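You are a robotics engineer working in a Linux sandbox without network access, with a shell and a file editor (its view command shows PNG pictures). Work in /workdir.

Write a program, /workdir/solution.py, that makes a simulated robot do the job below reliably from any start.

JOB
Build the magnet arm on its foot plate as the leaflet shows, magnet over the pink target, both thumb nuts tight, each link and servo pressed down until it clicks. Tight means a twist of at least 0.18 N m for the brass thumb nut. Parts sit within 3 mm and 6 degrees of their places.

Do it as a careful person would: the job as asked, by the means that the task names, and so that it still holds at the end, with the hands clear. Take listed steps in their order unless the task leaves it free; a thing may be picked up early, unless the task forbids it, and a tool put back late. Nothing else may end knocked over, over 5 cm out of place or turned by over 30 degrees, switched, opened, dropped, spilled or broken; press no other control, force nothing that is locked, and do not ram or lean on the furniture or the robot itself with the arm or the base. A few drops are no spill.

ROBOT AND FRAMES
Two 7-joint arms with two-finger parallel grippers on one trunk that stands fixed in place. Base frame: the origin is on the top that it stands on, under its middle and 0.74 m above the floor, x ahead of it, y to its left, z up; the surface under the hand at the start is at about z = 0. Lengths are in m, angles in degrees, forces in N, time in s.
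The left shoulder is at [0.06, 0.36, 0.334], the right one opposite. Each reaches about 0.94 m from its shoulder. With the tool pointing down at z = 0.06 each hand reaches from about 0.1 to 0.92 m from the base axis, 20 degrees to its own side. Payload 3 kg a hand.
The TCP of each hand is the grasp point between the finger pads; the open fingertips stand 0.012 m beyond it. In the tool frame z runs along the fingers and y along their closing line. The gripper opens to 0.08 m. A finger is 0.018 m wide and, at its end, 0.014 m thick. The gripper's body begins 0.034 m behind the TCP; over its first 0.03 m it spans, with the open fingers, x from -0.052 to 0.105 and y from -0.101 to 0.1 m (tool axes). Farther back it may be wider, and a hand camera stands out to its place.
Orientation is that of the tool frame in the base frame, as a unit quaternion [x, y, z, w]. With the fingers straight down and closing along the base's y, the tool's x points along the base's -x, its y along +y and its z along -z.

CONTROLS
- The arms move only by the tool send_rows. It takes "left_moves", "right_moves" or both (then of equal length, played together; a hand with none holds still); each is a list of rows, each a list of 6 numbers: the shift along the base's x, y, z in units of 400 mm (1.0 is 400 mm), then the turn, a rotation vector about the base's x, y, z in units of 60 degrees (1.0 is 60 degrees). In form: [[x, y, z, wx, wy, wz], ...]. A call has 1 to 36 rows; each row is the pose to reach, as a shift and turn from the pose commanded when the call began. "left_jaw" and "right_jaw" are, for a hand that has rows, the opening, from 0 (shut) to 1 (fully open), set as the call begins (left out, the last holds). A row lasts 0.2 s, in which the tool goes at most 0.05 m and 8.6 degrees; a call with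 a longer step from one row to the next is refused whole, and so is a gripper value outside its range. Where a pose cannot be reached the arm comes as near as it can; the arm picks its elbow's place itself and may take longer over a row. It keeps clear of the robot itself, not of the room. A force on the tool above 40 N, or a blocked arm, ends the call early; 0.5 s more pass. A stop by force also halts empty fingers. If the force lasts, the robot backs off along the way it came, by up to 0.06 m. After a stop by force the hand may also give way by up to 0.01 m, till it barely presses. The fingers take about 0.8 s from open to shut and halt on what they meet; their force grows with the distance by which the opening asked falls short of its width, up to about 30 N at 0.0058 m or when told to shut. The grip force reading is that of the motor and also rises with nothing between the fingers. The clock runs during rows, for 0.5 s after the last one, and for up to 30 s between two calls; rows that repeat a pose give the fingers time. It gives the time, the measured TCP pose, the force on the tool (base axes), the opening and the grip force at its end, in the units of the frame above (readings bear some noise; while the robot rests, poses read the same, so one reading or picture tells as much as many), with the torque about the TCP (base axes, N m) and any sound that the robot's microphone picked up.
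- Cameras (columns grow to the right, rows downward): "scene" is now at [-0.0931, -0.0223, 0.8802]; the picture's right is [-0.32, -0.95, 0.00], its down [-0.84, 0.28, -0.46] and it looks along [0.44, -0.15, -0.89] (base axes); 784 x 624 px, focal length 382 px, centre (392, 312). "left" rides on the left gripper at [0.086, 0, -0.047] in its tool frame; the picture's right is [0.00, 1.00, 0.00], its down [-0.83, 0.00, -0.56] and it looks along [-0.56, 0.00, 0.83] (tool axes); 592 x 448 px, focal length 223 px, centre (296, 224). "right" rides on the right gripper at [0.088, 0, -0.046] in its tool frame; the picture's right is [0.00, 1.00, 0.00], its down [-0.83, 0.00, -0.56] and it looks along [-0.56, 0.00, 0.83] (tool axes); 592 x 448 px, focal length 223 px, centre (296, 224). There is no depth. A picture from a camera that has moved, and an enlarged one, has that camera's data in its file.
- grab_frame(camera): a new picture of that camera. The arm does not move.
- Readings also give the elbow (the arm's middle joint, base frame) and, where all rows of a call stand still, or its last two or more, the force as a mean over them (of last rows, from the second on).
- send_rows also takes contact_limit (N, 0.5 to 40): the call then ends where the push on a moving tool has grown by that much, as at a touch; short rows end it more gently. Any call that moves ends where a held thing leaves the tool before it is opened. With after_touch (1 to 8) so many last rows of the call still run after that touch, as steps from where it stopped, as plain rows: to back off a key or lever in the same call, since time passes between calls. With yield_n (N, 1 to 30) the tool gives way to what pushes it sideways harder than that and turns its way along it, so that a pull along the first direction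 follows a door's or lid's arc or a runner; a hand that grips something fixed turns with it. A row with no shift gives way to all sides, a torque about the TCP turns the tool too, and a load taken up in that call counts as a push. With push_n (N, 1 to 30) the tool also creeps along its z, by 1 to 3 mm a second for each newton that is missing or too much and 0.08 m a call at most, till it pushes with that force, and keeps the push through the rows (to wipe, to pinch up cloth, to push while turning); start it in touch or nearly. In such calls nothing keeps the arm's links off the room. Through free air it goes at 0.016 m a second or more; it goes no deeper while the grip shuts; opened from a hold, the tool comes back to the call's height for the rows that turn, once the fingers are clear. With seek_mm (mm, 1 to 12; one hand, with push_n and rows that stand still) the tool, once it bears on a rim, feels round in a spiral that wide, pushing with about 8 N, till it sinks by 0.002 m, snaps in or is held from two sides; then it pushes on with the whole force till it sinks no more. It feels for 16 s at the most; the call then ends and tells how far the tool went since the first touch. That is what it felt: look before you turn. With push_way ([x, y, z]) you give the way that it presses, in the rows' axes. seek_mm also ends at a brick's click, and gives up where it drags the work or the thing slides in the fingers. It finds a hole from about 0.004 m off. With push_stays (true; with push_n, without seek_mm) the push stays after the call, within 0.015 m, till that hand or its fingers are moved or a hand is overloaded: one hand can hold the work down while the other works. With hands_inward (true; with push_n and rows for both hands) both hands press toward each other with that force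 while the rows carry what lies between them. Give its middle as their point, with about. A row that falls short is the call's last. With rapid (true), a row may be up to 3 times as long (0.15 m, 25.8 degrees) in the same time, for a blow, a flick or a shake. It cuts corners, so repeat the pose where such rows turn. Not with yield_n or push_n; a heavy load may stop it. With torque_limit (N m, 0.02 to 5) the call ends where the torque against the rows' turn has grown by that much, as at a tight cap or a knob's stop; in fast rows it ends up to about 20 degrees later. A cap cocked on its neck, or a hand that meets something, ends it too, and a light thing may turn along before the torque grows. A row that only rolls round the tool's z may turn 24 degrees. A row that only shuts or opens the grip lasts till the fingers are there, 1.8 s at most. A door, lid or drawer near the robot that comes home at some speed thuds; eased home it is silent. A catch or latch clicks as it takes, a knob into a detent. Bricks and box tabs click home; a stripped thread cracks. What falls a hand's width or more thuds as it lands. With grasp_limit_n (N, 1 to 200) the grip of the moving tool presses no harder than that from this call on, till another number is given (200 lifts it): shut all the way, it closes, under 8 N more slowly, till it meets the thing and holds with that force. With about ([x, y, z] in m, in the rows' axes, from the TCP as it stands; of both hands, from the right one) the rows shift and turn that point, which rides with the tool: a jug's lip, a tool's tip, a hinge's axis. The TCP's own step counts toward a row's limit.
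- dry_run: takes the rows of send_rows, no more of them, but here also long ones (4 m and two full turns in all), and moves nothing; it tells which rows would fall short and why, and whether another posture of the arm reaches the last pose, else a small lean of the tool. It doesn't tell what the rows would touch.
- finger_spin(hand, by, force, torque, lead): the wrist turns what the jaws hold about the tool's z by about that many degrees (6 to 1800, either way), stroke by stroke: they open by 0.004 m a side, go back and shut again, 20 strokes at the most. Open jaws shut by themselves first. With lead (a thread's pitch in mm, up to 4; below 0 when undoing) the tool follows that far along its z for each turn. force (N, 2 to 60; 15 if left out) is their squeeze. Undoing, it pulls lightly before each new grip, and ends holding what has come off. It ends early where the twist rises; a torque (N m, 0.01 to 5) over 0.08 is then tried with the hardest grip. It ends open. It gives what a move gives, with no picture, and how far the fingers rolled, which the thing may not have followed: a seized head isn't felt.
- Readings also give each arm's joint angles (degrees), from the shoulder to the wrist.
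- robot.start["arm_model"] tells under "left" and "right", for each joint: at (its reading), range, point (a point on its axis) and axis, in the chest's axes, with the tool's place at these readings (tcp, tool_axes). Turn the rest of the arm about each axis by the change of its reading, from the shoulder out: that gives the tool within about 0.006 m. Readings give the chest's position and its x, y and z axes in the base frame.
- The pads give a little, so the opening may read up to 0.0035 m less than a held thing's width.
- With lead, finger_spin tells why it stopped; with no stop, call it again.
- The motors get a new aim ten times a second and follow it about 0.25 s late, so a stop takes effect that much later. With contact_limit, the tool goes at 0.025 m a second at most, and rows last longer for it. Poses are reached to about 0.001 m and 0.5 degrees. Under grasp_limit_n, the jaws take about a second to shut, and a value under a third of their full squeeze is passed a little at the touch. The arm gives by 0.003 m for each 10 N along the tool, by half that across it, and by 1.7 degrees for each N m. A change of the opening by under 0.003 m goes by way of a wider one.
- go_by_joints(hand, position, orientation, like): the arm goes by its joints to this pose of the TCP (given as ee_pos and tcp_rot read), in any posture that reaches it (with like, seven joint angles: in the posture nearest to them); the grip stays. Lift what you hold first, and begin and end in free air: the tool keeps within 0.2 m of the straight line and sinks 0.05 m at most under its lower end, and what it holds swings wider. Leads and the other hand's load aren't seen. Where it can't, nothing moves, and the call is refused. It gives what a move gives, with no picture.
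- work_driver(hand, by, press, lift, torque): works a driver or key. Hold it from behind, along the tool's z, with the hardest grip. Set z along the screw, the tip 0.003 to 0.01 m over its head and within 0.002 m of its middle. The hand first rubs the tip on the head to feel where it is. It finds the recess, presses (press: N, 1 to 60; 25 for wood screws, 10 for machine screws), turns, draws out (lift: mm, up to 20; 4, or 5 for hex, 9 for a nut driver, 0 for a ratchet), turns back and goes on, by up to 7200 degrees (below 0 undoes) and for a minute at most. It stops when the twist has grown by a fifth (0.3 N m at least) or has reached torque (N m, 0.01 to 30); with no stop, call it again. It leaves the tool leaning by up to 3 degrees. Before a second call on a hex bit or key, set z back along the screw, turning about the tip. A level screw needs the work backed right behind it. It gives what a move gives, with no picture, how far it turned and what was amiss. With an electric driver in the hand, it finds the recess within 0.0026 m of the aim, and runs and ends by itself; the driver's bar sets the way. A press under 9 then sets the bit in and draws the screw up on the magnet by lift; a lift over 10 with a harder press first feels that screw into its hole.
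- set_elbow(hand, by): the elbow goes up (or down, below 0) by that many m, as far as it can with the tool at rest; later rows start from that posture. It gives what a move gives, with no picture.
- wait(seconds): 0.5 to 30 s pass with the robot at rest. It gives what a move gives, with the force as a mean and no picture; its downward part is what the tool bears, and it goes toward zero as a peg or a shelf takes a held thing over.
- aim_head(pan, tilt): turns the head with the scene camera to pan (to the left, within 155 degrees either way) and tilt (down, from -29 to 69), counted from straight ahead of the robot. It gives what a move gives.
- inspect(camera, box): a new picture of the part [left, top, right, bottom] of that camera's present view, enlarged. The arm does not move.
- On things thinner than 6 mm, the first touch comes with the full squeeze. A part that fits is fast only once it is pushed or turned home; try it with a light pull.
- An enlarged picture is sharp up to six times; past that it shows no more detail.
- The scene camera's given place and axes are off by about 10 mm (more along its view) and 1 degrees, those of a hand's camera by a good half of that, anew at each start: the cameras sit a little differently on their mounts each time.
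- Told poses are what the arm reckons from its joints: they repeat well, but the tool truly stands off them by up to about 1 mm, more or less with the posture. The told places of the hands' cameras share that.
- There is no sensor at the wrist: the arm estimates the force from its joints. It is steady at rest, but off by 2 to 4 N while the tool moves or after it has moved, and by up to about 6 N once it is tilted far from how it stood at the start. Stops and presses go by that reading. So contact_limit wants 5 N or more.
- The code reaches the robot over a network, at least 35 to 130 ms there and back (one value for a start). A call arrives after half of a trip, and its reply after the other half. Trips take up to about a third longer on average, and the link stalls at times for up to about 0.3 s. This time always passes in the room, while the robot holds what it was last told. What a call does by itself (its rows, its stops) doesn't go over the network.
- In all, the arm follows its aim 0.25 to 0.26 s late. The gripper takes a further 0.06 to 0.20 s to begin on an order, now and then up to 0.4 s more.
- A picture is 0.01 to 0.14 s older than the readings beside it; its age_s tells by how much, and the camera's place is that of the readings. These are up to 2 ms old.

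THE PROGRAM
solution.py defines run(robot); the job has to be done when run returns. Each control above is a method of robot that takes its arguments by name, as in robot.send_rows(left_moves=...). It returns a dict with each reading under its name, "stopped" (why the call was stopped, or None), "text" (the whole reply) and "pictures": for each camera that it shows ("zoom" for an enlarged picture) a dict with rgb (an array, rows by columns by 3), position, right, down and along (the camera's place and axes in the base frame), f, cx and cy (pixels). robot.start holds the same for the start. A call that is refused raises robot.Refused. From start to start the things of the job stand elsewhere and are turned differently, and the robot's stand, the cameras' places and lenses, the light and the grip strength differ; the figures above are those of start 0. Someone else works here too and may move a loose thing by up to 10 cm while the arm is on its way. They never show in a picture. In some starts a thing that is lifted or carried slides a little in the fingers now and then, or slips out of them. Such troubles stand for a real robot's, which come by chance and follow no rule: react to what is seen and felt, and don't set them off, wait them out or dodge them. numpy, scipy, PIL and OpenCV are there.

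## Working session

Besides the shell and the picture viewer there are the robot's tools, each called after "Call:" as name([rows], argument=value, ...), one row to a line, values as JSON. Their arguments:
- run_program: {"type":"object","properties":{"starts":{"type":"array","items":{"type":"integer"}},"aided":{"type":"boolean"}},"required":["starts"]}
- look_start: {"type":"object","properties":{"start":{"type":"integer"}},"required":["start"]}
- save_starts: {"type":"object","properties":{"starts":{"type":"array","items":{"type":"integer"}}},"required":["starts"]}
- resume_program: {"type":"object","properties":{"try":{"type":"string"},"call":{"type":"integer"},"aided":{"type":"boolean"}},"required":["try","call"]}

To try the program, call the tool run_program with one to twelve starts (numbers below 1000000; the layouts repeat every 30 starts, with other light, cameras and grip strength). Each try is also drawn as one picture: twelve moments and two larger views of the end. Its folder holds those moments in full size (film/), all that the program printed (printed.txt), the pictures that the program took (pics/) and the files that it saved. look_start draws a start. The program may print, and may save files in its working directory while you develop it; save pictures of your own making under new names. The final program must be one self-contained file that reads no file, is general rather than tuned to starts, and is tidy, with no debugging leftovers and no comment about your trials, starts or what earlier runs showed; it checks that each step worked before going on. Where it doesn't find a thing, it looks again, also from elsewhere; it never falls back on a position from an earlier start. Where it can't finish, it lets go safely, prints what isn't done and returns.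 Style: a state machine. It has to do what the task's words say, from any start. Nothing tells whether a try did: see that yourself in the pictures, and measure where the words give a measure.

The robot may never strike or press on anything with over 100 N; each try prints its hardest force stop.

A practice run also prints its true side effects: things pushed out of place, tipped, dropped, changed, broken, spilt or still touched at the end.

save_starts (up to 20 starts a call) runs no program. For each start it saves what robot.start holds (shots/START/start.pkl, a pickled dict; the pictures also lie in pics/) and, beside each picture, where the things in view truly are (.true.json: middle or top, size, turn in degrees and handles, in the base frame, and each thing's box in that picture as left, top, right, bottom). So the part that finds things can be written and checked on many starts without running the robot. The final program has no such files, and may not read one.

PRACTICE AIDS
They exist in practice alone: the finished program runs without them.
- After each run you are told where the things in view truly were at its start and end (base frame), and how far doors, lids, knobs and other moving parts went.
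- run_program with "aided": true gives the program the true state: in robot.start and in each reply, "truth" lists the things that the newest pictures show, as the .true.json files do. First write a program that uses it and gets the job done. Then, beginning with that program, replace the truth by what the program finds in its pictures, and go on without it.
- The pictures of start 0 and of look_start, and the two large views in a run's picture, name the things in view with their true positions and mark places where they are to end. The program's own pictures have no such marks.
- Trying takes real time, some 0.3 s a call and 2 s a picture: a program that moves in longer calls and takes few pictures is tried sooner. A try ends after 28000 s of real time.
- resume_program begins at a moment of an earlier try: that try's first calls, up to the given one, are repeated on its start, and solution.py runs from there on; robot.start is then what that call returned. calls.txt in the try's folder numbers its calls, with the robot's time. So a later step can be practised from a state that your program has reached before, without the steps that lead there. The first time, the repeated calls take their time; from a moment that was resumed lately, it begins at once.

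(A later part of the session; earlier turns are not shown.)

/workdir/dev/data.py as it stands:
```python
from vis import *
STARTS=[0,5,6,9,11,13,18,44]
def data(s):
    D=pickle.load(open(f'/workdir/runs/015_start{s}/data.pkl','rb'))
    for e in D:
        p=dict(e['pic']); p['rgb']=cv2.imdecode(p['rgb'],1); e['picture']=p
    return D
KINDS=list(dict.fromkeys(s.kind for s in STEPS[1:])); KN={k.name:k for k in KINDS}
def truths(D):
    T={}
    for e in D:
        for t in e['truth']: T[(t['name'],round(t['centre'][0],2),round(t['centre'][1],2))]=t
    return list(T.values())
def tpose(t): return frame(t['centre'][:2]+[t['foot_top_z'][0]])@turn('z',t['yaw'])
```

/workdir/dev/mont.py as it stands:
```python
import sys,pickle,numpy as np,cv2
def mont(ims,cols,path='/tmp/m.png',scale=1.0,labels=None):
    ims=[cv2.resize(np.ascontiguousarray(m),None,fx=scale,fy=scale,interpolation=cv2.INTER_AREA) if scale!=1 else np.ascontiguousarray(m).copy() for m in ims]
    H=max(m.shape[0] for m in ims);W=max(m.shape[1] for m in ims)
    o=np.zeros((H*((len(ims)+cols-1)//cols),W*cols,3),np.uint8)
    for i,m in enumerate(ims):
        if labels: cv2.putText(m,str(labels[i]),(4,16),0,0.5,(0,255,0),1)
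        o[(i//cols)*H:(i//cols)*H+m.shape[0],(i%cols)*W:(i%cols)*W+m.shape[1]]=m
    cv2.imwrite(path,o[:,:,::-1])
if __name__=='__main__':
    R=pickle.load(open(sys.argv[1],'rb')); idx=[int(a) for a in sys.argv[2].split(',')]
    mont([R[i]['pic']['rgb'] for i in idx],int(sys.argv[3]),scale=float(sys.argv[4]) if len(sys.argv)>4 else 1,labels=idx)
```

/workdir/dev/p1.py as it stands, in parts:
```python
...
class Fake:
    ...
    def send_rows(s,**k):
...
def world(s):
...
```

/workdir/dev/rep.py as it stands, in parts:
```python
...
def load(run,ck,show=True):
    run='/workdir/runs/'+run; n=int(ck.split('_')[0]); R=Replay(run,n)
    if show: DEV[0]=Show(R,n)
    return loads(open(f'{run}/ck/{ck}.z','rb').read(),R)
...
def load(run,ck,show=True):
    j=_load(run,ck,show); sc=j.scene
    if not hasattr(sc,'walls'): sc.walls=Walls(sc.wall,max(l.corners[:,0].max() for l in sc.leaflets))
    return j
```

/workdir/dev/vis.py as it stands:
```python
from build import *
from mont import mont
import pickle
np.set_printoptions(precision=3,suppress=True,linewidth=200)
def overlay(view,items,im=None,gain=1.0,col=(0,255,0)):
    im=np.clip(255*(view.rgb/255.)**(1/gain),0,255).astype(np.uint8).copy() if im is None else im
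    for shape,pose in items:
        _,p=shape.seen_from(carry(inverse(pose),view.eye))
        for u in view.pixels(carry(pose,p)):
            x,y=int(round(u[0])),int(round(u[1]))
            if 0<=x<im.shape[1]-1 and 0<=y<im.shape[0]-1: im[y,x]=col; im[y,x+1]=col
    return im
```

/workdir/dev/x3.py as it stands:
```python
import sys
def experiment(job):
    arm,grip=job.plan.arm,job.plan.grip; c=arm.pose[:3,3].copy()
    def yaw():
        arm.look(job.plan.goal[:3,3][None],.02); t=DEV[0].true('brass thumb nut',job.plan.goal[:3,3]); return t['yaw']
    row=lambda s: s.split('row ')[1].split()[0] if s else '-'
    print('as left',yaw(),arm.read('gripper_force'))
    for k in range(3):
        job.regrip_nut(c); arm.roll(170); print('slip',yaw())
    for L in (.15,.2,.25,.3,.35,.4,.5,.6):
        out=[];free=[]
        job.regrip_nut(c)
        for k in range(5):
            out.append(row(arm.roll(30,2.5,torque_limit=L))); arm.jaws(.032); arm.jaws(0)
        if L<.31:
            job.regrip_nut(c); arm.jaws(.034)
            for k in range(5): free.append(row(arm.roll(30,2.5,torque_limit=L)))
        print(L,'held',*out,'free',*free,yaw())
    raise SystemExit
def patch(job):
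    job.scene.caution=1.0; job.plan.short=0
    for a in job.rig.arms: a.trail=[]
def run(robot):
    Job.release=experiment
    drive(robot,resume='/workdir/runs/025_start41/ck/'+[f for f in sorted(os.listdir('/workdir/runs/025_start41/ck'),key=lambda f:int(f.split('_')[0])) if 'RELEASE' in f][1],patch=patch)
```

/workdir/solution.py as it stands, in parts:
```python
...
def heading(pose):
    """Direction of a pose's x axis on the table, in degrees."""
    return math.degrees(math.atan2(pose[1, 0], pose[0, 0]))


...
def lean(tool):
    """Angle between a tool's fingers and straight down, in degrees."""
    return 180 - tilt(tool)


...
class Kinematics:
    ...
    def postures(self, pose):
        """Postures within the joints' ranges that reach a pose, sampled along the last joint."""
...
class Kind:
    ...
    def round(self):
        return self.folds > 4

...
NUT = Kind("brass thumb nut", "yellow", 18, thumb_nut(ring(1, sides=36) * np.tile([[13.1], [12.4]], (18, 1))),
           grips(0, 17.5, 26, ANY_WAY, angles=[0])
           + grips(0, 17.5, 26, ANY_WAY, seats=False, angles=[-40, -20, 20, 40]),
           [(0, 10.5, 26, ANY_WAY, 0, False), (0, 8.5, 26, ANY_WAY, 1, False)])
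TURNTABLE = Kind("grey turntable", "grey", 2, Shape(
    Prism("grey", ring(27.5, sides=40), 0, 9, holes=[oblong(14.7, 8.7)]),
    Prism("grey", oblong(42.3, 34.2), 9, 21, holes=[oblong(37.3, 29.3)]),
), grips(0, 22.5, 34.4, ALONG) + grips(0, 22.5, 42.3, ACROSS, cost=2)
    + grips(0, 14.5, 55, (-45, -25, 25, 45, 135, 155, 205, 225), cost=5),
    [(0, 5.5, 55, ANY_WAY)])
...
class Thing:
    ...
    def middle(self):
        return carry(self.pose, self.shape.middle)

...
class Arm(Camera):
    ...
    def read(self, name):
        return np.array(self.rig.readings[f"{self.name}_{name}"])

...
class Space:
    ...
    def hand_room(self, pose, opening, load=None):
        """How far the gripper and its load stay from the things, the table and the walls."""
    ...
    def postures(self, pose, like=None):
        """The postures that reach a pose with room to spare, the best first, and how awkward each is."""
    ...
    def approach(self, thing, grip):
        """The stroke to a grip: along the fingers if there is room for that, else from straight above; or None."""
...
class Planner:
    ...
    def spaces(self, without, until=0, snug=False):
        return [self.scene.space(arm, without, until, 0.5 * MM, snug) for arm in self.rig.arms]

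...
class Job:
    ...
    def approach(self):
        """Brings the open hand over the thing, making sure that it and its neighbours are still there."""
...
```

```bash
cd /workdir; cp solution.py /tmp/solution_039.py; cat > dev/x1.py <<'EOF'
import numpy as np, math
def run(robot):
    s=robot.start
    hand=min(('left','right'),key=lambda h: np.hypot(s[h+'_ee_pos'][0]-.354, s[h+'_ee_pos'][2]-.23))
    last=[s]
    def show(tag,r):
        last[0]=r
        heard=' '.join(l for l in r['text'].splitlines() if l.startswith('heard'))
        print(tag,np.round(np.array(r[hand+'_ee_pos'])*1000,1),np.round(r[hand+'_ft_force'],1),np.round(r[hand+'_wrist_torque'],2),r[hand+'_grip_width'],(r.get('stopped') or '')[:40],heard,flush=True)
        return heard
    def rows(tag,R,**o): return show(tag,robot.send_rows(**{hand+'_moves':(np.array(R)/np.repeat([.4,math.pi/3],3)).tolist()},**o))
    def shift(tag,way,speed,**o):
        n=max(1,math.ceil(np.linalg.norm(way)/(.2*speed))); return rows(tag,np.linspace(0,1,n+1)[1:,None]*np.r_[way,0,0,0],**o)
    def press(tag):
        for n in (10,18,26):
            h=rows(f'{tag} push{n}',np.zeros((6,6)),push_n=n,push_way=[0,0,-1])
            if 'snap' in h or 'click' in h: return True
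    def reseat(tag):
        if press(tag): return
        for up in (.003,.008):
            shift(tag+' lift',(0,0,up),.005,contact_limit=5)
            h=shift(tag+' slide',(0,0,-up-.002),.004,contact_limit=6)
            if 'snap' in h or press(tag): return
    print(hand,s[hand+'_tcp_rot'],s[hand+'_joint angles']); show('start',s)
    shift('dip',(0,0,-.009),.008,contact_limit=6)
    shift('slide',(0,0,-.009),.02,contact_limit=6)
    home=np.array(last[0][hand+'_ee_pos'])
    reseat('A')
    for name,d in (('y',(0,1,0)),('x',(1,0,0))):
        for k in range(14):
            if 'pop' in shift(f'{name}{k}',np.array(d)*.0006,.01): break
        shift('back',(home-np.array(last[0][hand+'_ee_pos']))*(1,1,0),.005)
        reseat(name)
EOF
cp dev/x1.py solution.py
cat > dev/q1.py <<'EOF'
from p1 import *
for s,kind in ((27,TURNTABLE),(29,NUT)):
    j,R=world(s); sc=j.scene
    print(s,[(t.kind.name,np.round(t.middle,3).tolist(),round(heading(t.pose))) for t in sc.loose],np.round(sc.built[0].pose[:3,3],3),flush=True)
    th=min([t for t in sc.loose if t.kind is kind],key=lambda t:np.hypot(*t.middle[:2]))
    for sp in j.planner.spaces([th]):
        for i,g in enumerate(th.grips):
            pose=th.pose@g.pose; room=sp.hand_room(pose,g.opening)
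            if room>-0.02: print(sp.arm.name,i,round(lean(pose)),round(heading(pose)),round(room*1000,1),len(sp.postures(pose)[0]),len(sp.kinematics.postures(pose)),bool(sp.approach(th,g)),flush=True)
EOF
cd dev; sh mk.sh >/dev/null 2>&1; cp x1.py ../solution.py; export OMP_NUM_THREADS=1 OPENBLAS_NUM_THREADS=1; cat mk.sh; (python -B q1.py > /tmp/q1.txt 2>&1 &)
```

```text
cd /workdir; cat src/[a-z]_*.py > dev/build.py
```

Call:
resume_program(try="039_start245", call=438)

```text
start 245: the program ran to its end; ended at 803 s after 65 calls; force stops 0; side effects: arm elbow servo is still touched; picture: runs/040_start245/film.png
truly, at the start (base frame, m): base servo middle [0.25, 0.196, 0.024], turned 179.0 degrees; red magnet coil middle [0.071, 0.207, 0.027], turned 175.0 degrees; steel magnet core middle [0.338, -0.409, 0.047], turned 96.0 degrees; brass thumb nut middle [0.393, 0.115, 0.008], turned -30.0 degrees; brass thumb nut middle [0.155, 0.052, 0.008], turned -72.0 degrees; grey turntable middle [0.359, 0.032, 0.011], turned 141.0 degrees; shoulder servo middle [0.274, 0.056, 0.026], turned 138.0 degrees; red link middle [0.399, -0.302, 0.055], turned 129.0 degrees; elbow servo middle [0.471, -0.078, 0.021], turned 90.0 degrees; yellow link middle [0.155, -0.183, 0.018], turned -29.0 degrees; blue magnet bracket middle [0.468, -0.508, 0.006], turned -122.0 degrees; magnet arm leaflet middle [0.609, -0.093, 0.133], turned -89.0 degrees; drilled wood block middle [0.338, -0.409, 0.025], turned -84.0 degrees; gear drive leaflet middle [0.593, 0.35, 0.133], turned -90.0 degrees
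truly, at the end (base frame, m): base servo middle [0.355, -0.07, 0.037], turned 90.0 degrees; red magnet coil middle [0.071, 0.207, 0.027], turned 175.0 degrees; brass thumb nut middle [0.354, -0.027, 0.057], turned -9.0 degrees; brass thumb nut middle [0.354, -0.113, 0.057], turned 163.0 degrees; grey turntable middle [0.355, -0.07, 0.064], turned 91.0 degrees; shoulder servo middle [0.355, -0.07, 0.088], turned -90.0 degrees; red link middle [0.355, -0.07, 0.142], turned 90.0 degrees; elbow servo middle [0.356, -0.07, 0.207], turned 90.0 degrees; yellow link middle [0.155, -0.183, 0.018], turned -29.0 degrees; blue magnet bracket middle [0.468, -0.508, 0.006], turned -122.0 degrees; magnet arm leaflet middle [0.61, -0.092, 0.133], turned -89.0 degrees; drilled wood block middle [0.338, -0.409, 0.025], turned -84.0 degrees; red thumb nut middle [0.224, 0.341, 0.081], turned -90.0 degrees
row 8 (right hand): the force 
y slide [344.2 -68.9 217.5] [ 0.5 -3.3  2.9] [-0.4   0.31  0.03] 0.0293 stopped in row 4 (right hand): the force 
y push10 [344.  -69.1 215.8] [ 0.7 -3.1  9.2] [-0.32  0.31 -0.06] 0.0293  
y push18 [344.2 -68.8 215.7] [-2.  -5.  17.2] [-0.34  0.27  0.16] 0.0293  
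y push26 [343.9 -68.4 215.8] [-1.2 -5.4 25.4] [-0.43  0.25  0.04] 0.0293  
x0 [344.3 -68.7 215.8] [-2.1 -4.3 27.3] [-0.35  0.46  0.04] 0.0293  
x1 [344.7 -68.4 215.7] [-3.4 -4.8 27.9] [-0.44  0.43 -0.01] 0.0293  
x2 [345.4 -68.6 215.6] [-6.4 -6.2 28.2] [-0.35  0.4   0.19] 0.0293  
x3 [345.4 -68.6 215.6] [-6.7 -6.4 28.2] [-0.33  0.39  0.21] 0.0293  
x4 [345.9 -68.3 215.6] [-6.7 -8.3 29.2] [-0.34  0.44  0.25] 0.0293  
x5 [346.3 -68.6 215.5] [-7.5 -6.3 29.4] [-0.31  0.48  0.14] 0.0293  
x6 [346.6 -68.3 215.5] [-7.4 -7.1 28.9] [-0.38  0.3   0.08] 0.0293  
x7 [346.8 -68.6 215.5] [-6.1 -6.  27.1] [-0.33  0.24  0.12] 0.0293  
x8 [347.9 -68.3 215.7] [-7.5 -8.  28.4] [-0.38  0.27  0.27] 0.0293  
x9 [348.  -68.3 215.7] [-7.5 -7.5 28.1] [-0.38  0.24  0.23] 0.0293  
x10 [349.  -68.8 215.8] [-6.7 -7.3 28.1] [-0.32  0.26  0.24] 0.0293  
x11 [349.9 -68.1 215.7] [-8.6 -8.7 30.4] [-0.42  0.35  0.16] 0.0295  
x12 [350.  -68.3 215.7] [-7.8 -7.5 29.4] [-0.4   0.23  0.15] 0.0293  
x13 [350.6 -68.2 215.7] [-9.3 -8.  29.6] [-0.51  0.23  0.06] 0.0293  
back [346.1 -69.7 215. ] [ 0.3 -0.8 21.6] [-0.24 -0.05  0.  ] 0.0293  
x push10 [345.5 -70.2 215.2] [ 0.7 -1.9  9.5] [-0.18 -0.19  0.1 ] 0.0293  
x push18 [345.6 -70.1 215. ] [ 1.2 -2.6 18.5] [-0.2  -0.07  0.07] 0.0293  
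x push26 [345.3 -69.5 215. ] [-1.  -2.8 25.9] [-0.31 -0.08 -0.11] 0.0293  
x lift [345.4 -69.9 215.1] [ 1.3 -1.6 13.3] [-0.16 -0.18 -0.05] 0.0293  
x slide [345.5 -69.9 215.6] [ 1.5 -2.2  1.8] [-0.15 -0.05  0.  ] 0.0293 stopped in row 3 (right hand): the force 
x push10 [345.6 -70.3 215.2] [ 2.1 -1.2 10.6] [-0.3  -0.04 -0.02] 0.0293  
x push18 [345.4 -70.1 215.1] [-0.5 -3.4 20.7] [-0.29  0.2   0.09] 0.0293  
x push26 [345.8 -69.7 215.1] [-2.1 -2.9 25.1] [-0.42  0.16 -0.05] 0.0293  
x lift [345.5 -70.2 215.6] [ 1.7 -2.5  1.7] [-0.34  0.14  0.05] 0.0293 stopped in row 5 (right hand): the force 
x slide [345.6 -70.1 215.4] [-0.2 -1.6  1.6] [-0.31 -0.03 -0.1 ] 0.0293 stopped in row 5 (right hand): the force 
x push10 [345.5 -70.6 215.1] [-0.7 -1.   8.6] [-0.15  0.07 -0.11] 0.0293  
x push18 [345.3 -70.3 214.9] [-0.1 -3.  15.7] [-0.24  0.06 -0.09] 0.0293  
x push26 [345.2 -69.7 214.9] [ 0.8 -4.7 25.6] [-0.23  0.31  0.16] 0.0293
```

```bash
cd /workdir; cp /tmp/solution_039.py solution.py; head -42 runs/040_start245/printed.txt; cat /tmp/q1.txt
```

```text
right [0.792, -0.003, 0.61, 0.0] [0.0, -29.8, 67.7, 162.8, -94.0, 41.4, -24.4]
start [343.4 -69.8 232.8] [-0.1 -2.5  1. ] [-0.15  0.25  0.08] 0.0293  
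dip [343.7 -69.8 223.4] [ 1.  -4.6  3. ] [-0.24  0.5   0.49] 0.0293  
slide [343.7 -70.1 216.7] [ 0.8 -3.2 -4.4] [-0.21  0.4   0.1 ] 0.0293 stopped in row 3 (right hand): the force heard: snap
A push10 [343.9 -69.8 216.6] [-2.4 -5.   9. ] [-0.26  0.46  0.07] 0.0293  
A push18 [343.8 -69.7 216.6] [-2.5 -6.1 17.4] [-0.39  0.59 -0.01] 0.0293  
A push26 [343.7 -69.6 216.6] [-1.8 -8.1 26.5] [-0.38  0.7   0.05] 0.0293  
A lift [344.  -69.8 216.6] [-3.  -6.5 12.3] [-0.38  0.5   0.13] 0.0293  
A slide [344.1 -69.9 216.6] [-1.6 -3.4  1.2] [-0.26  0.35 -0.05] 0.0293 stopped in row 5 (right hand): the force 
A push10 [343.6 -69.8 216.6] [ 0.1 -3.6  8.4] [-0.16  0.34  0.05] 0.0293  
A push18 [343.9 -69.7 216.5] [-4.3 -6.4 18.8] [-0.2   0.58  0.09] 0.0293  
A push26 [344.  -69.6 216.5] [-4.1 -7.4 27.2] [-0.25  0.55  0.06] 0.0293  
A lift [343.7 -70.3 216.6] [ 2.1 -4.1  1.3] [-0.15  0.32  0.31] 0.0293 stopped in row 8 (right hand): the force 
A slide [344.  -70.  216.6] [ 1.  -4.   1.4] [-0.3   0.27  0.19] 0.0293 stopped in row 3 (right hand): the force 
A push10 [343.8 -69.9 216.5] [-0.8 -5.2 11. ] [-0.26  0.18  0.29] 0.0293  
A push18 [343.8 -69.7 216.5] [-1.3 -6.4 20.3] [-0.34  0.34  0.15] 0.0293  
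A push26 [343.7 -69.6 216.5] [-1.8 -8.7 26.6] [-0.38  0.12  0.25] 0.0293  
y0 [343.7 -69.6 216.5] [-1.7 -8.5 26.3] [-0.39  0.09  0.25] 0.0293  
y1 [344.2 -69.2 216.4] [ -3.5 -10.8  28. ] [-0.49  0.09  0.22] 0.0293  
y2 [344.1 -69.2 216.4] [ -2.4 -11.5  27. ] [-0.45  0.13  0.31] 0.0293  
y3 [344.  -68.9 216.4] [ -3.2 -14.   27.8] [-0.55  0.01  0.33] 0.0293  
y4 [344.3 -68.8 216.4] [ -4.6 -15.3  29.8] [-0.58  0.11  0.29] 0.0293  
y5 [343.9 -68.7 216.1] [ -3.7 -17.5  30.1] [-0.59  0.08  0.24] 0.0293  
y6 [343.9 -68.7 216.1] [ -4.6 -18.6  28.4] [-0.56 -0.02  0.28] 0.0293  
y7 [343.5 -66.  215.9] [ -2.3 -11.9  26.9] [-0.72  0.17  0.16] 0.0295  heard: pop
back [343.8 -68.2 215.6] [-1.1 -4.1 19.8] [-0.23 -0.12  0.07] 0.0295  
y push10 [343.8 -68.6 215.8] [ 0.2 -2.2 10.4] [-0.15  0.18 -0.09] 0.0295  
y push18 [343.8 -68.6 215.6] [ 0.7 -5.  20.3] [-0.14  0.03  0.17] 0.0293  
y push26 [343.9 -68.4 215.5] [ 0.6 -6.2 26.2] [-0.26  0.18  0.22] 0.0293  
y lift [344.6 -68.5 215.9] [ 0.8 -2.6 14.4] [-0.22  0.19  0.04] 0.0293  
y slide [344.2 -68.6 216.1] [ 1.9 -3.6  4.9] [-0.17  0.28  0.16] 0.0293 stopped in row 4 (right hand): the force 
y push10 [343.8 -68.7 215.8] [ 0.4 -4.5 12.4] [-0.17 -0.01  0.14] 0.0293  
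y push18 [344.1 -68.5 215.7] [-1.5 -4.7 18. ] [-0.25  0.08  0.08] 0.0293  
y push26 [344.2 -68.6 215.6] [-1.1 -5.7 26.2] [-0.27  0.1   0.06] 0.0293  
y lift [343.7 -68.9 217.7] [ 1.7 -4.1  1.9] [-0.27  0.11  0.27] 0.0293 stopped in row 8 (right hand): the force 
y slide [344.2 -68.9 217.5] [ 0.5 -3.3  2.9] [-0.4   0.31  0.03] 0.0293 stopped in row 4 (right hand): the force 
y push10 [344.  -69.1 215.8] [ 0.7 -3.1  9.2] [-0.32  0.31 -0.06] 0.0293  
y push18 [344.2 -68.8 215.7] [-2.  -5.  17.2] [-0.34  0.27  0.16] 0.0293  
y push26 [343.9 -68.4 215.8] [-1.2 -5.4 25.4] [-0.43  0.25  0.04] 0.0293  
x0 [344.3 -68.7 215.8] [-2.1 -4.3 27.3] [-0.35  0.46  0.04] 0.0293  
x1 [344.7 -68.4 215.7] [-3.4 -4.8 27.9] [-0.44  0.43 -0.01] 0.0293  
x2 [345.4 -68.6 215.6] [-6.4 -6.2 28.2] [-0.35  0.4   0.19] 0.0293  
Traceback (most recent call last):
  File "/workdir/dev/q1.py", line 3, in <module>
    j,R=world(s); sc=j.scene
        ~~~~~^^^
  File "/workdir/dev/p1.py", line 25, in world
    R=Fake(pickle.load(open(f'/workdir/shots/{s}/start.pkl','rb'))); j=Job(R); R.rig=j.rig; sc=j.scene; T=truth(s)
                       ~~~~^^^^^^^^^^^^^^^^^^^^^^^^^^^^^^^^^^^^^^
FileNotFoundError: [Errno 2] No such file or directory: '/workdir/shots/27/start.pkl'
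```

```bash
cd /workdir; python - <<'EOF'
s=open('dev/x1.py').read()
i=s.index("    home=np.array")
s=s[:i]+'''    home=np.array(last[0][hand+'_ee_pos'])
    rows('open',np.zeros((1,6)),**{hand+'_jaw':.041/.08})
    print(last[0][hand+'_joint angles'])
    shift('up',(0,0,.05),.08)
    print(last[0][hand+'_joint angles'],last[0][hand+'_tcp_rot'])
    robot.grab_frame(camera=hand)
    for k in range(5): shift('down',(home-np.array(last[0][hand+'_ee_pos']))/(5-k),.025)
    rows('shut',np.zeros((1,6)),**{hand+'_jaw':0})
    for up in (.004,.008,.015,.03):
        shift('lift',(0,0,up),.005,contact_limit=7)
        robot.grab_frame(camera=hand)
        h=shift('slide',(0,0,home[2]-.002-last[0][hand+'_ee_pos'][2]),.006,contact_limit=6)
        if 'snap' in h or press('B'): break
        rows('relax',np.zeros((3,6)),push_n=1,push_way=[0,0,-1])
'''
open('dev/x2.py','w').write(s)
EOF
cp dev/x2.py solution.py; ls shots
```

```text
0
1
10
11
12
13
14
15
16
17
18
19
2
3
4
5
6
7
8
9
```

Call:
resume_program(try="039_start245", call=438)

```text
start 245: the program ran to its end; ended at 779 s after 39 calls; force stops 0; side effects: arm elbow servo is still touched; picture: runs/041_start245/film.png
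truly, at the start (base frame, m): base servo middle [0.25, 0.196, 0.024], turned 179.0 degrees; red magnet coil middle [0.071, 0.207, 0.027], turned 175.0 degrees; steel magnet core middle [0.338, -0.409, 0.047], turned 96.0 degrees; brass thumb nut middle [0.393, 0.115, 0.008], turned -30.0 degrees; brass thumb nut middle [0.155, 0.052, 0.008], turned -72.0 degrees; grey turntable middle [0.359, 0.032, 0.011], turned 141.0 degrees; shoulder servo middle [0.274, 0.056, 0.026], turned 138.0 degrees; red link middle [0.399, -0.302, 0.055], turned 129.0 degrees; elbow servo middle [0.471, -0.078, 0.021], turned 90.0 degrees; yellow link middle [0.155, -0.183, 0.018], turned -29.0 degrees; blue magnet bracket middle [0.468, -0.508, 0.006], turned -122.0 degrees; magnet arm leaflet middle [0.609, -0.093, 0.133], turned -89.0 degrees; drilled wood block middle [0.338, -0.409, 0.025], turned -84.0 degrees; gear drive leaflet middle [0.593, 0.35, 0.133], turned -90.0 degrees
truly, at the end (base frame, m): base servo middle [0.355, -0.07, 0.037], turned 90.0 degrees; red magnet coil middle [0.071, 0.207, 0.027], turned 175.0 degrees; steel magnet core middle [0.338, -0.409, 0.047], turned 96.0 degrees; brass thumb nut middle [0.354, -0.027, 0.057], turned -9.0 degrees; brass thumb nut middle [0.354, -0.113, 0.057], turned 163.0 degrees; grey turntable middle [0.355, -0.07, 0.064], turned 91.0 degrees; shoulder servo middle [0.355, -0.07, 0.088], turned -90.0 degrees; red link middle [0.355, -0.07, 0.144], turned 90.0 degrees; elbow servo middle [0.355, -0.07, 0.209], turned 90.0 degrees; yellow link middle [0.155, -0.183, 0.018], turned -29.0 degrees; blue magnet bracket middle [0.468, -0.508, 0.006], turned -122.0 degrees; magnet arm leaflet middle [0.61, -0.092, 0.133],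 turned -89.0 degrees; drilled wood block middle [0.338, -0.409, 0.025], turned -84.0 degrees; red thumb nut middle [0.224, 0.341, 0.081], turned -90.0 degrees
-0.32  0.4  -0.15] 0.0413  
[7.0, -36.1, 58.5, 163.8, -89.5, 36.3, -32.8] [0.794, -0.003, 0.607, 0.001]
down [343.3 -69.5 256.8] [ 0.3 -2.5  3.9] [-0.23  0.61  0.07] 0.0413  
down [343.4 -69.8 246.8] [ 0.3 -2.2  2.5] [-0.42  0.43  0.06] 0.0413  
down [343.7 -69.6 237. ] [-1.3 -4.2  1.8] [-0.42  0.45  0.19] 0.0413  
down [343.7 -70.2 227.3] [ 0.  -2.6  3.6] [-0.26  0.63  0.05] 0.0413  
down [343.6 -69.9 216.6] [ 0.8 -3.1  2.6] [-0.17  0.45  0.24] 0.0413  
shut [343.7 -69.9 216.7] [ 1.1 -2.4  2.3] [-0.15  0.44  0.16] 0.0293  
lift [343.7 -70.1 216.7] [ 0.3 -0.3  2. ] [-0.17  0.47 -0.04] 0.0293 stopped in row 4 (right hand): the force 
slide [343.8 -70.  216.7] [-0.2 -1.4  2.1] [-0.14  0.43  0.11] 0.0293 stopped in row 2 (right hand): the force 
B push10 [343.8 -69.7 216.6] [-1.7 -3.7 10.2] [-0.15  0.42  0.14] 0.0293  
B push18 [343.8 -69.8 216.6] [-1.7 -4.9 19.1] [-0.23  0.61  0.33] 0.0293  
B push26 [344.1 -69.8 216.5] [-3.3 -6.5 27.8] [-0.26  0.53  0.33] 0.0293  
relax [344.1 -70.2 216.6] [ 0.5 -3.3  0.9] [-0.06  0.09  0.24] 0.0293  
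lift [344.  -69.8 224.8] [ 0.6 -3.5  0.4] [-0.1   0.12  0.13] 0.0293  heard: pop
slide [344.2 -69.9 217.7] [ 0.6 -2.4  1.5] [-0.28 -0.04  0.13] 0.0293 stopped in row 9 (right hand): the force 
B push10 [344.4 -69.8 216.2] [-1.1 -3.6  9.3] [-0.36  0.12  0.25] 0.0293  
B push18 [344.5 -69.8 216. ] [-3.5 -4.9 17.9] [-0.35  0.1   0.27] 0.0293  
B push26 [344.2 -69.7 215.9] [-2.3 -4.6 26. ] [-0.32  0.21  0.24] 0.0293  
relax [344.  -70.3 216.4] [ 1.8 -0.7  3.5] [-0.3   0.32 -0.03] 0.0293  
lift [344.2 -70.6 231.9] [ 0.7 -3.2  1. ] [-0.22  0.28  0.29] 0.0293  
slide [344.3 -70.1 216.3] [ 1.5 -3.5  2.6] [-0.17  0.52  0.26] 0.0293 stopped in row 15 (right hand): the forc 
B push10 [344.4 -69.7 216.1] [-0.8 -5.1 10.5] [-0.17  0.48  0.26] 0.0293  
B push18 [344.5 -69.6 215.9] [-2.  -3.  17.5] [-0.24  0.34  0.11] 0.0293  
B push26 [344.3 -69.6 215.8] [-0.3 -4.2 24.6] [-0.23  0.37  0.17] 0.0293  
relax [344.  -70.2 216.3] [ 0.5 -1.8  1.9] [-0.27  0.19  0.16] 0.0293  
lift [343.3 -70.2 246.2] [-0.2 -2.9  1.5] [-0.16  0.44  0.23] 0.0293  
slide [344.2 -70.5 217.9] [ 1.4 -1.6  0.4] [-0.22  0.14 -0.06] 0.0293 stopped in row 27 (right hand): the forc 
B push10 [344.1 -69.4 216. ] [ 0.6 -4.2 11.4] [-0.27 -0.05  0.06] 0.0293  
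B push18 [344.3 -69.4 215.9] [-1.7 -4.  17.1] [-0.28  0.07  0.14] 0.0293  
B push26 [344.5 -69.  215.8] [-2.8 -7.  26.8] [-0.4   0.24  0.26] 0.0293  
relax [344.4 -70.1 217.5] [ 0.3 -2.5  2.1] [-0.26  0.21 -0.04] 0.0293
```

Call:
save_starts(starts=[27,28,29,21])

```text
shots/27: start.pkl, pics/000_scene.true.json, pics/000_right.true.json, pics/000_left.true.json
shots/28: start.pkl, pics/000_scene.true.json, pics/000_right.true.json, pics/000_left.true.json
shots/29: start.pkl, pics/000_scene.true.json, pics/000_right.true.json, pics/000_left.true.json
shots/21: start.pkl, pics/000_scene.true.json, pics/000_right.true.json, pics/000_left.true.json
```

```bash
cd /workdir; cp /tmp/solution_039.py solution.py; head -9 runs/041_start245/printed.txt; ls runs/041_start245/pics runs/039_start245/pics | sed -n '1,12p'; ls runs/039_start245/pics | grep png | sed -n '1,200p' | tr '\n' ' ' | cut -c1-3000; cat dev/_p.py; cat dev/data.py | head -40
```

```text
right [0.792, -0.003, 0.61, 0.0] [0.0, -29.8, 67.7, 162.8, -94.0, 41.4, -24.4]
start [343.4 -69.8 232.8] [-0.1 -2.5  1. ] [-0.15  0.25  0.08] 0.0293  
dip [343.7 -69.8 223.4] [ 1.  -4.6  3. ] [-0.24  0.5   0.49] 0.0293  
slide [343.7 -70.1 216.7] [ 0.8 -3.2 -4.4] [-0.21  0.4   0.1 ] 0.0293 stopped in row 3 (right hand): the force heard: snap
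open [343.8 -70.1 216.7] [-0.2 -2.   0.9] [-0.17  0.3   0.02] 0.0413  
[-3.9, -26.0, 72.2, 162.2, -96.0, 44.6, -21.5]
up [342.8 -69.7 267.2] [ 1.3 -2.2  1. ] [-0.32  0.4  -0.15] 0.0413  
[7.0, -36.1, 58.5, 163.8, -89.5, 36.3, -32.8] [0.794, -0.003, 0.607, 0.001]
down [343.3 -69.5 256.8] [ 0.3 -2.5  3.9] [-0.23  0.61  0.07] 0.0413  
runs/039_start245/pics:
000_left.json
000_left.png
000_right.json
000_right.png
000_scene.json
000_scene.png
009_scene.json
009_scene.png
010_zoom.json
010_zoom.png
011_zoom.json
000_left.png 000_right.png 000_scene.png 009_scene.png 010_zoom.png 011_zoom.png 015_zoom.png 017_zoom.png 020_zoom.png 023_zoom.png 030_zoom.png 033_zoom.png 035_zoom.png 038_zoom.png 043_scene.png 044_zoom.png 045_zoom.png 046_zoom.png 048_zoom.png 049_zoom.png 050_zoom.png 051_zoom.png 052_zoom.png 053_zoom.png 055_zoom.png 056_zoom.png 057_zoom.png 058_zoom.png 059_zoom.png 060_zoom.png 062_zoom.png 063_zoom.png 064_zoom.png 069_left.png 077_right.png 083_right.png 084_zoom.png 087_zoom.png 099_right.png 1000_right.png 1006_left.png 100_zoom.png 1012_right.png 1013_zoom.png 1016_right.png 1020_right.png 1021_zoom.png 1022_zoom.png 1024_zoom.png 1025_zoom.png 1026_zoom.png 1027_zoom.png 1028_zoom.png 102_zoom.png 1030_zoom.png 1031_zoom.png 1035_left.png 1036_zoom.png 1042_right.png 1043_zoom.png 1044_zoom.png 1047_right.png 1048_zoom.png 1049_zoom.png 1052_right.png 1053_zoom.png 1056_right.png 1057_zoom.png 1058_zoom.png 1064_left.png 1065_zoom.png 1066_zoom.png 1073_right.png 1074_zoom.png 1080_left.png 1086_right.png 1087_zoom.png 1093_left.png 1099_right.png 109_left.png 1105_left.png 110_zoom.png 1111_right.png 1112_zoom.png 1117_right.png 1121_right.png 1122_zoom.png 1123_zoom.png 1125_zoom.png 1126_zoom.png 1127_zoom.png 1128_zoom.png 1129_zoom.png 1130_zoom.png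 1131_zoom.png 1135_left.png 1136_zoom.png 1142_right.png 1143_zoom.png 1144_zoom.png 1147_right.png 1148_zoom.png 1149_zoom.png 114_zoom.png 1153_right.png 1154_zoom.png 1157_right.png 1158_zoom.png 1159_zoom.png 1165_left.png 1166_zoom.png 1167_zoom.png 1173_right.png 1174_zoom.png 1180_left.png 1186_right.png 1187_zoom.png 1193_left.png 1199_right.png 1206_left.png 1212_right.png 1213_zoom.png 1217_right.png 1221_right.png 1222_zoom.png 1223_zoom.png 1225_zoom.png 1226_zoom.png 1227_zoom.png 1228_zoom.png 1229_zoom.png 1230_zoom.png 1231_zoom.png 1235_left.png 1236_zoom.png 123_zoom.png 1242_right.png 1243_zoom.png 1244_zoom.png 1248_right.png 1249_zoom.png 1250_zoom.png 1253_right.png 1254_zoom.png 1257_right.png 1258_zoom.png 1259_zoom.png 1265_left.png 1266_zoom.png 1267_zoom.png 1273_right.png 1274_zoom.png 127_zoom.png 1280_left.png 1286_right.png 1287_zoom.png 1294_left.png 1300_right.png 1306_left.png 1312_right.png 1313_zoom.png 1314_zoom.png 1321_right.png 1322_zoom.png 1323_zoom.png 1329_right.png 1330_zoom.png 1331_zoom.png 1337_left.png 1338_zoom.png 1339_zoom.png 1345_right.png 1346_zoom.png 1347_zoom.png 1353_right.png 1358_right.png 1359_zoom.png 135_zoom.png 1365_left.png 1371_right.png 1378_left.png 143_right.png 144_zoom.png 147_zoom.png 154_zoom.png 158_zoom.png 228_zoom.png 230_zoom.png 235_zoom.png 238_right.png 239_zoom.png 242_zoom.png 250_zoom.png 254_zoom.png 322_zoom.png 324_zoom.png 328_zoom.png 332_right.png 333_zoom.png 336_zoom.png 
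import sys,glob,os,cv2,json
from mont import mont
def pics(run):
    d='/workdir/runs/'+run
    calls=[l.split() for l in open(d+'/calls.txt')]
    files=sorted(glob.glob(d+'/pics/*.png'),key=lambda p:int(os.path.basename(p).split('_')[0]))
    want=[c for c in calls if c[3] in('inspect','grab_frame')]
    return list(zip(want[::-1],files[::-1]))[::-1],calls
if __name__=='__main__':
    run,a,b=sys.argv[1],int(sys.argv[2]),int(sys.argv[3]); P,calls=pics(run)
    sel=[(c,f) for c,f in P if a<=int(c[0])<=b][::int(sys.argv[6]) if len(sys.argv)>6 else 1]
    mont([cv2.resize(cv2.imread(f)[:,:,::-1],(592,448)) for c,f in sel],int(sys.argv[4]),scale=float(sys.argv[5]),labels=[c[0]+' '+c[1] for c,f in sel])
    for c,f in sel: print(c[0],json.load(open(f[:-3]+'json'))['position'],end='; ')
    print(); print(' '.join(f"{c[0]}:{c[1]}{c[3][0] if c[3]!='grab_frame' else 'F'}" for c in calls if a<=int(c[0])<=b))
from vis import *
STARTS=[0,5,6,9,11,13,18,44]
def data(s):
    D=pickle.load(open(f'/workdir/runs/015_start{s}/data.pkl','rb'))
    for e in D:
        p=dict(e['pic']); p['rgb']=cv2.imdecode(p['rgb'],1); e['picture']=p
    return D
KINDS=list(dict.fromkeys(s.kind for s in STEPS[1:])); KN={k.name:k for k in KINDS}
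def truths(D):
    T={}
    for e in D:
        for t in e['truth']: T[(t['name'],round(t['centre'][0],2),round(t['centre'][1],2))]=t
    return list(T.values())
def tpose(t): return frame(t['centre'][:2]+[t['foot_top_z'][0]])@turn('z',t['yaw'])
```

```bash
cd /workdir; python - <<'EOF'
s=open('dev/x1.py').read()
i=s.index("    shift('slide',(0,0,-.009)")
s=s[:i]+'''    press('first')
    home=np.array(last[0][hand+'_ee_pos'])
    rows('relax',np.zeros((3,6)),push_n=1,push_way=[0,0,-1])
    for k in range(12):
        if 'pop' in shift('pull',(0,0,.0004),.01): break
    shift('slide',(0,0,home[2]-last[0][hand+'_ee_pos'][2]),.006)
    rows('open',np.zeros((1,6)),**{hand+'_jaw':.05/.08})
    shift('down',(0,0,-.028),.02,contact_limit=6)
    rows('shut',np.zeros((1,6)),**{hand+'_jaw':0})
    robot.grab_frame(camera=hand)
    if not press('direct'):
        rows('relax',np.zeros((3,6)),push_n=1,push_way=[0,0,-1])
        for up in (.006,.03):
            shift('lift',(0,0,up),.01)
            shift('slide',(0,0,.003-up),.01,contact_limit=6)
            if press('again'): break
            rows('relax',np.zeros((3,6)),push_n=1,push_way=[0,0,-1])
'''
open('dev/x3.py','w').write(s)
EOF
cp dev/x3.py solution.py; for r in 024_start36 024_start40 030_start68 031_start100 031_start109 036_start169; do echo $r; awk '/pop/{on=1} on&&(/PLAN/||/heard/)' runs/$r/log.txt | cut -c1-90,200-300 | head -14; done; cd dev; python - <<'EOF'
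import pickle
t=pickle.load(open('ty.pkl','rb')); print(t)
EOF
grep -h "base servo" /workdir/runs/039_start23[1789]/printed.txt | head -3; cat /workdir/shots/29/pics/000_scene.true.json | python -c "
import json,sys
for t in json.load(sys.stdin)['things']: print(t['name'],t['centre'],t.get('yaw'))"
```

```text
024_start36
392 556s    send_rows {'contact_limit': 9} None heard: pop
401 567s PLAN yellow link right grip 7 yaw 0 lean 0 cost 6.5 from [0.44,-0.43] to [0.354,-
426 595s    send_rows {'contact_limit': 6} stopped in row 5 (right hand): the force on thel got heard: snap
427 597s    send_rows {'right_jaw': 0.4975} None heard: thud
429 598s PLAN blue magnet bracket left grip 18 yaw 90 lean -15 cost 13.4 from [0.082,-0.20
024_start40
474 655s    go_by_joints {'hand': 'right'} None heard: pop
489 672s    send_rows {'contact_limit': 6} stopped in row 5 (right hand): the force on thel got heard: snap
492 675s PLAN blue magnet bracket right grip 2 yaw 0 lean 15 cost 11.0 from [0.347,-0.212]
516 703s    send_rows {'contact_limit': 6} stopped in row 3 (right hand): the force on thel got heard: snap
517 704s    send_rows {'right_jaw': 0.5125} None heard: thud
519 706s PLAN red magnet coil right grip 3 yaw 90 lean 0 cost 8.2 from [0.171,0.231] to [0
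030_start68
505 775s    send_rows {} None heard: pop
031_start100
590 898s    send_rows {'push_n': 8, 'seek_mm': 3, 'push_way': [0, 0, -1]} stopped in row 2 heard: pop
591 899s    send_rows {'right_jaw': 0.475} None heard: thud
628 937s PLAN MOVE red magnet coil left grip p18 lean -34>60 tilt 94>0>0 cost 42.8 short 0
653 977s PLAN red magnet coil right grip 7 lean -1>0 tilt 1>0>0 cost 6.5 short 0.0 caution
686 1015s PLAN red magnet coil right grip 0 lean 0>0 tilt 0>0>0 cost 8.1 short 0.0 caution
712 1047s PLAN red magnet coil right grip 9 lean -0>0 tilt 0>0>0 cost 9.9 short 0.0 cautio
031_start109
585 861s    send_rows {} None heard: pop, pop, pop, thud
586 862s    go_by_joints {'hand': 'left'} None heard: thud
600 876s PLAN red magnet coil right grip 64 lean 46>45 tilt 1>0>0 cost 20.3 short 0.0 caut
036_start169
637 952s    send_rows {'contact_limit': 6} stopped in row 2 (left hand): the force on the  got heard: pop, thud
{0: -0.17, 1: 0.03, 2: 0.03, 3: 0.08, 4: 0.03, 5: -0.07, 6: 0.03, 7: 0.03, 8: 0.03, 9: -0.17, 10: 0.03, 11: -0.17, 12: 0.03, 13: 0.08, 14: -0.02, 15: 0.03, 16: 0.03, 17: 0.03, 18: 0.03, 19: 0.03}
base servo [0.246, 0.024, 0.024] -110.0
red magnet coil [0.254, 0.141, 0.027] 170.0
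steel magnet core [0.26, -0.356, 0.047] 115.0
brass thumb nut [0.279, -0.186, 0.008] -43.0
grey turntable [0.134, 0.24, 0.011] 94.0
shoulder servo [0.289, 0.218, 0.026] 71.0
red link [0.222, -0.264, 0.055] -96.0
elbow servo [0.298, -0.281, 0.021] 0.0
yellow link [0.151, -0.097, 0.018] -2.0
blue magnet bracket [0.439, -0.241, 0.006] 27.0
magnet arm leaflet [0.605, 0.008, 0.133] -89.0
drilled wood block [0.26, -0.356, 0.025] -65.0
gear drive leaflet [0.593, 0.45, 0.133] -90.0
```

Call:
resume_program(try="039_start245", call=438)

```text
start 245: the program ran to its end; ended at 737 s after 20 calls; force stops 0; side effects: arm red link is still touched; picture: runs/043_start245/film.png
truly, at the start (base frame, m): base servo middle [0.25, 0.196, 0.024], turned 179.0 degrees; red magnet coil middle [0.071, 0.207, 0.027], turned 175.0 degrees; steel magnet core middle [0.338, -0.409, 0.047], turned 96.0 degrees; brass thumb nut middle [0.393, 0.115, 0.008], turned -30.0 degrees; brass thumb nut middle [0.155, 0.052, 0.008], turned -72.0 degrees; grey turntable middle [0.359, 0.032, 0.011], turned 141.0 degrees; shoulder servo middle [0.274, 0.056, 0.026], turned 138.0 degrees; red link middle [0.399, -0.302, 0.055], turned 129.0 degrees; elbow servo middle [0.471, -0.078, 0.021], turned 90.0 degrees; yellow link middle [0.155, -0.183, 0.018], turned -29.0 degrees; blue magnet bracket middle [0.468, -0.508, 0.006], turned -122.0 degrees; magnet arm leaflet middle [0.609, -0.093, 0.133], turned -89.0 degrees; drilled wood block middle [0.338, -0.409, 0.025], turned -84.0 degrees; gear drive leaflet middle [0.593, 0.35, 0.133], turned -90.0 degrees
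truly, at the end (base frame, m): base servo middle [0.355, -0.07, 0.037], turned 90.0 degrees; red magnet coil middle [0.071, 0.207, 0.027], turned 175.0 degrees; steel magnet core middle [0.338, -0.409, 0.047], turned 96.0 degrees; brass thumb nut middle [0.354, -0.027, 0.057], turned -9.0 degrees; brass thumb nut middle [0.354, -0.113, 0.057], turned 163.0 degrees; grey turntable middle [0.355, -0.07, 0.064], turned 91.0 degrees; shoulder servo middle [0.355, -0.07, 0.088], turned -90.0 degrees; red link middle [0.355, -0.07, 0.143], turned 90.0 degrees; elbow servo middle [0.355, -0.07, 0.209], turned 90.0 degrees; yellow link middle [0.155, -0.183, 0.018], turned -29.0 degrees; blue magnet bracket middle [0.468, -0.508, 0.006], turned -122.0 degrees; magnet arm leaflet middle [0.61, -0.092, 0.133], turned -89.0 degrees; drilled wood block middle [0.338, -0.409, 0.025], turned -84.0 degrees; red thumb nut middle [0.224, 0.341, 0.081], turned -90.0 degrees
right [0.792, -0.003, 0.61, 0.0] [0.0, -29.8, 67.7, 162.8, -94.0, 41.4, -24.4]
start [343.4 -69.8 232.8] [-0.1 -2.5  1. ] [-0.15  0.25  0.08] 0.0293  
dip [343.7 -69.8 223.4] [ 1.  -4.6  3. ] [-0.24  0.5   0.49] 0.0293  
first push10 [343.6 -69.8 217.4] [ 1.  -2.9  4.3] [-0.24  0.39  0.27] 0.0293  
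first push18 [343.7 -70.  216.5] [-3.4 -4.5 18.4] [-0.3   0.47  0.09] 0.0293  heard: snap
relax [343.7 -70.4 216.6] [ 0.2 -2.3 -3.5] [-0.25  0.34  0.16] 0.0293  
pull [343.7 -70.4 216.6] [ 0.6 -2.3 -3.6] [-0.23  0.42  0.17] 0.0293  
pull [343.7 -70.4 216.6] [ 0.7 -2.6 -3.6] [-0.24  0.45  0.19] 0.0293  
pull [343.8 -70.5 216.6] [ 0.3 -3.  -9.7] [-0.23  0.43  0.26] 0.0293  
pull [343.9 -70.5 216.6] [ -0.6  -3.3 -11.1] [-0.25  0.45  0.28] 0.0293  heard: pop, pop
slide [343.8 -70.  218.4] [-0.5 -1.6  3.4] [-0.26  0.67  0.05] 0.0293  
open [343.7 -70.  218.3] [-0.7 -1.4  3.2] [-0.22  0.61  0.04] 0.0503  
down [343.9 -69.3 190.9] [ 0.9 -2.3  3.5] [-0.18  0.49  0.04] 0.0503  
shut [343.9 -69.8 191.1] [-1.6 -3.5  3.4] [-0.08  0.39 -0.05] 0.0355  heard: snap
direct push10 [343.9 -69.8 191.1] [-0.4 -5.   6.6] [-0.12  0.21  0.1 ] 0.0355  
direct push18 [343.8 -69.7 191.1] [ 0.5 -8.9 17.4] [-0.25  0.32  0.34] 0.0355  
direct push26 [344.  -69.6 191.1] [ -4.6 -11.3  30.5] [-0.4   0.26  0.17] 0.0355  
relax [343.9 -70.1 190.9] [ 1.5 -4.5  0. ] [-0.07  0.07  0.27] 0.0355  
lift [343.7 -69.5 197.3] [ 0.7 -4.3  1.8] [-0.3   0.18  0.1 ] 0.0355  heard: pop
slide [343.9 -69.5 194.7] [ 1.  -5.   0.6] [-0.24  0.1   0.19] 0.0355  
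again push10 [343.6 -69.7 191.1] [-1.5 -7.2 13.2] [-0.3   0.11  0.35] 0.0355  heard: snap
```

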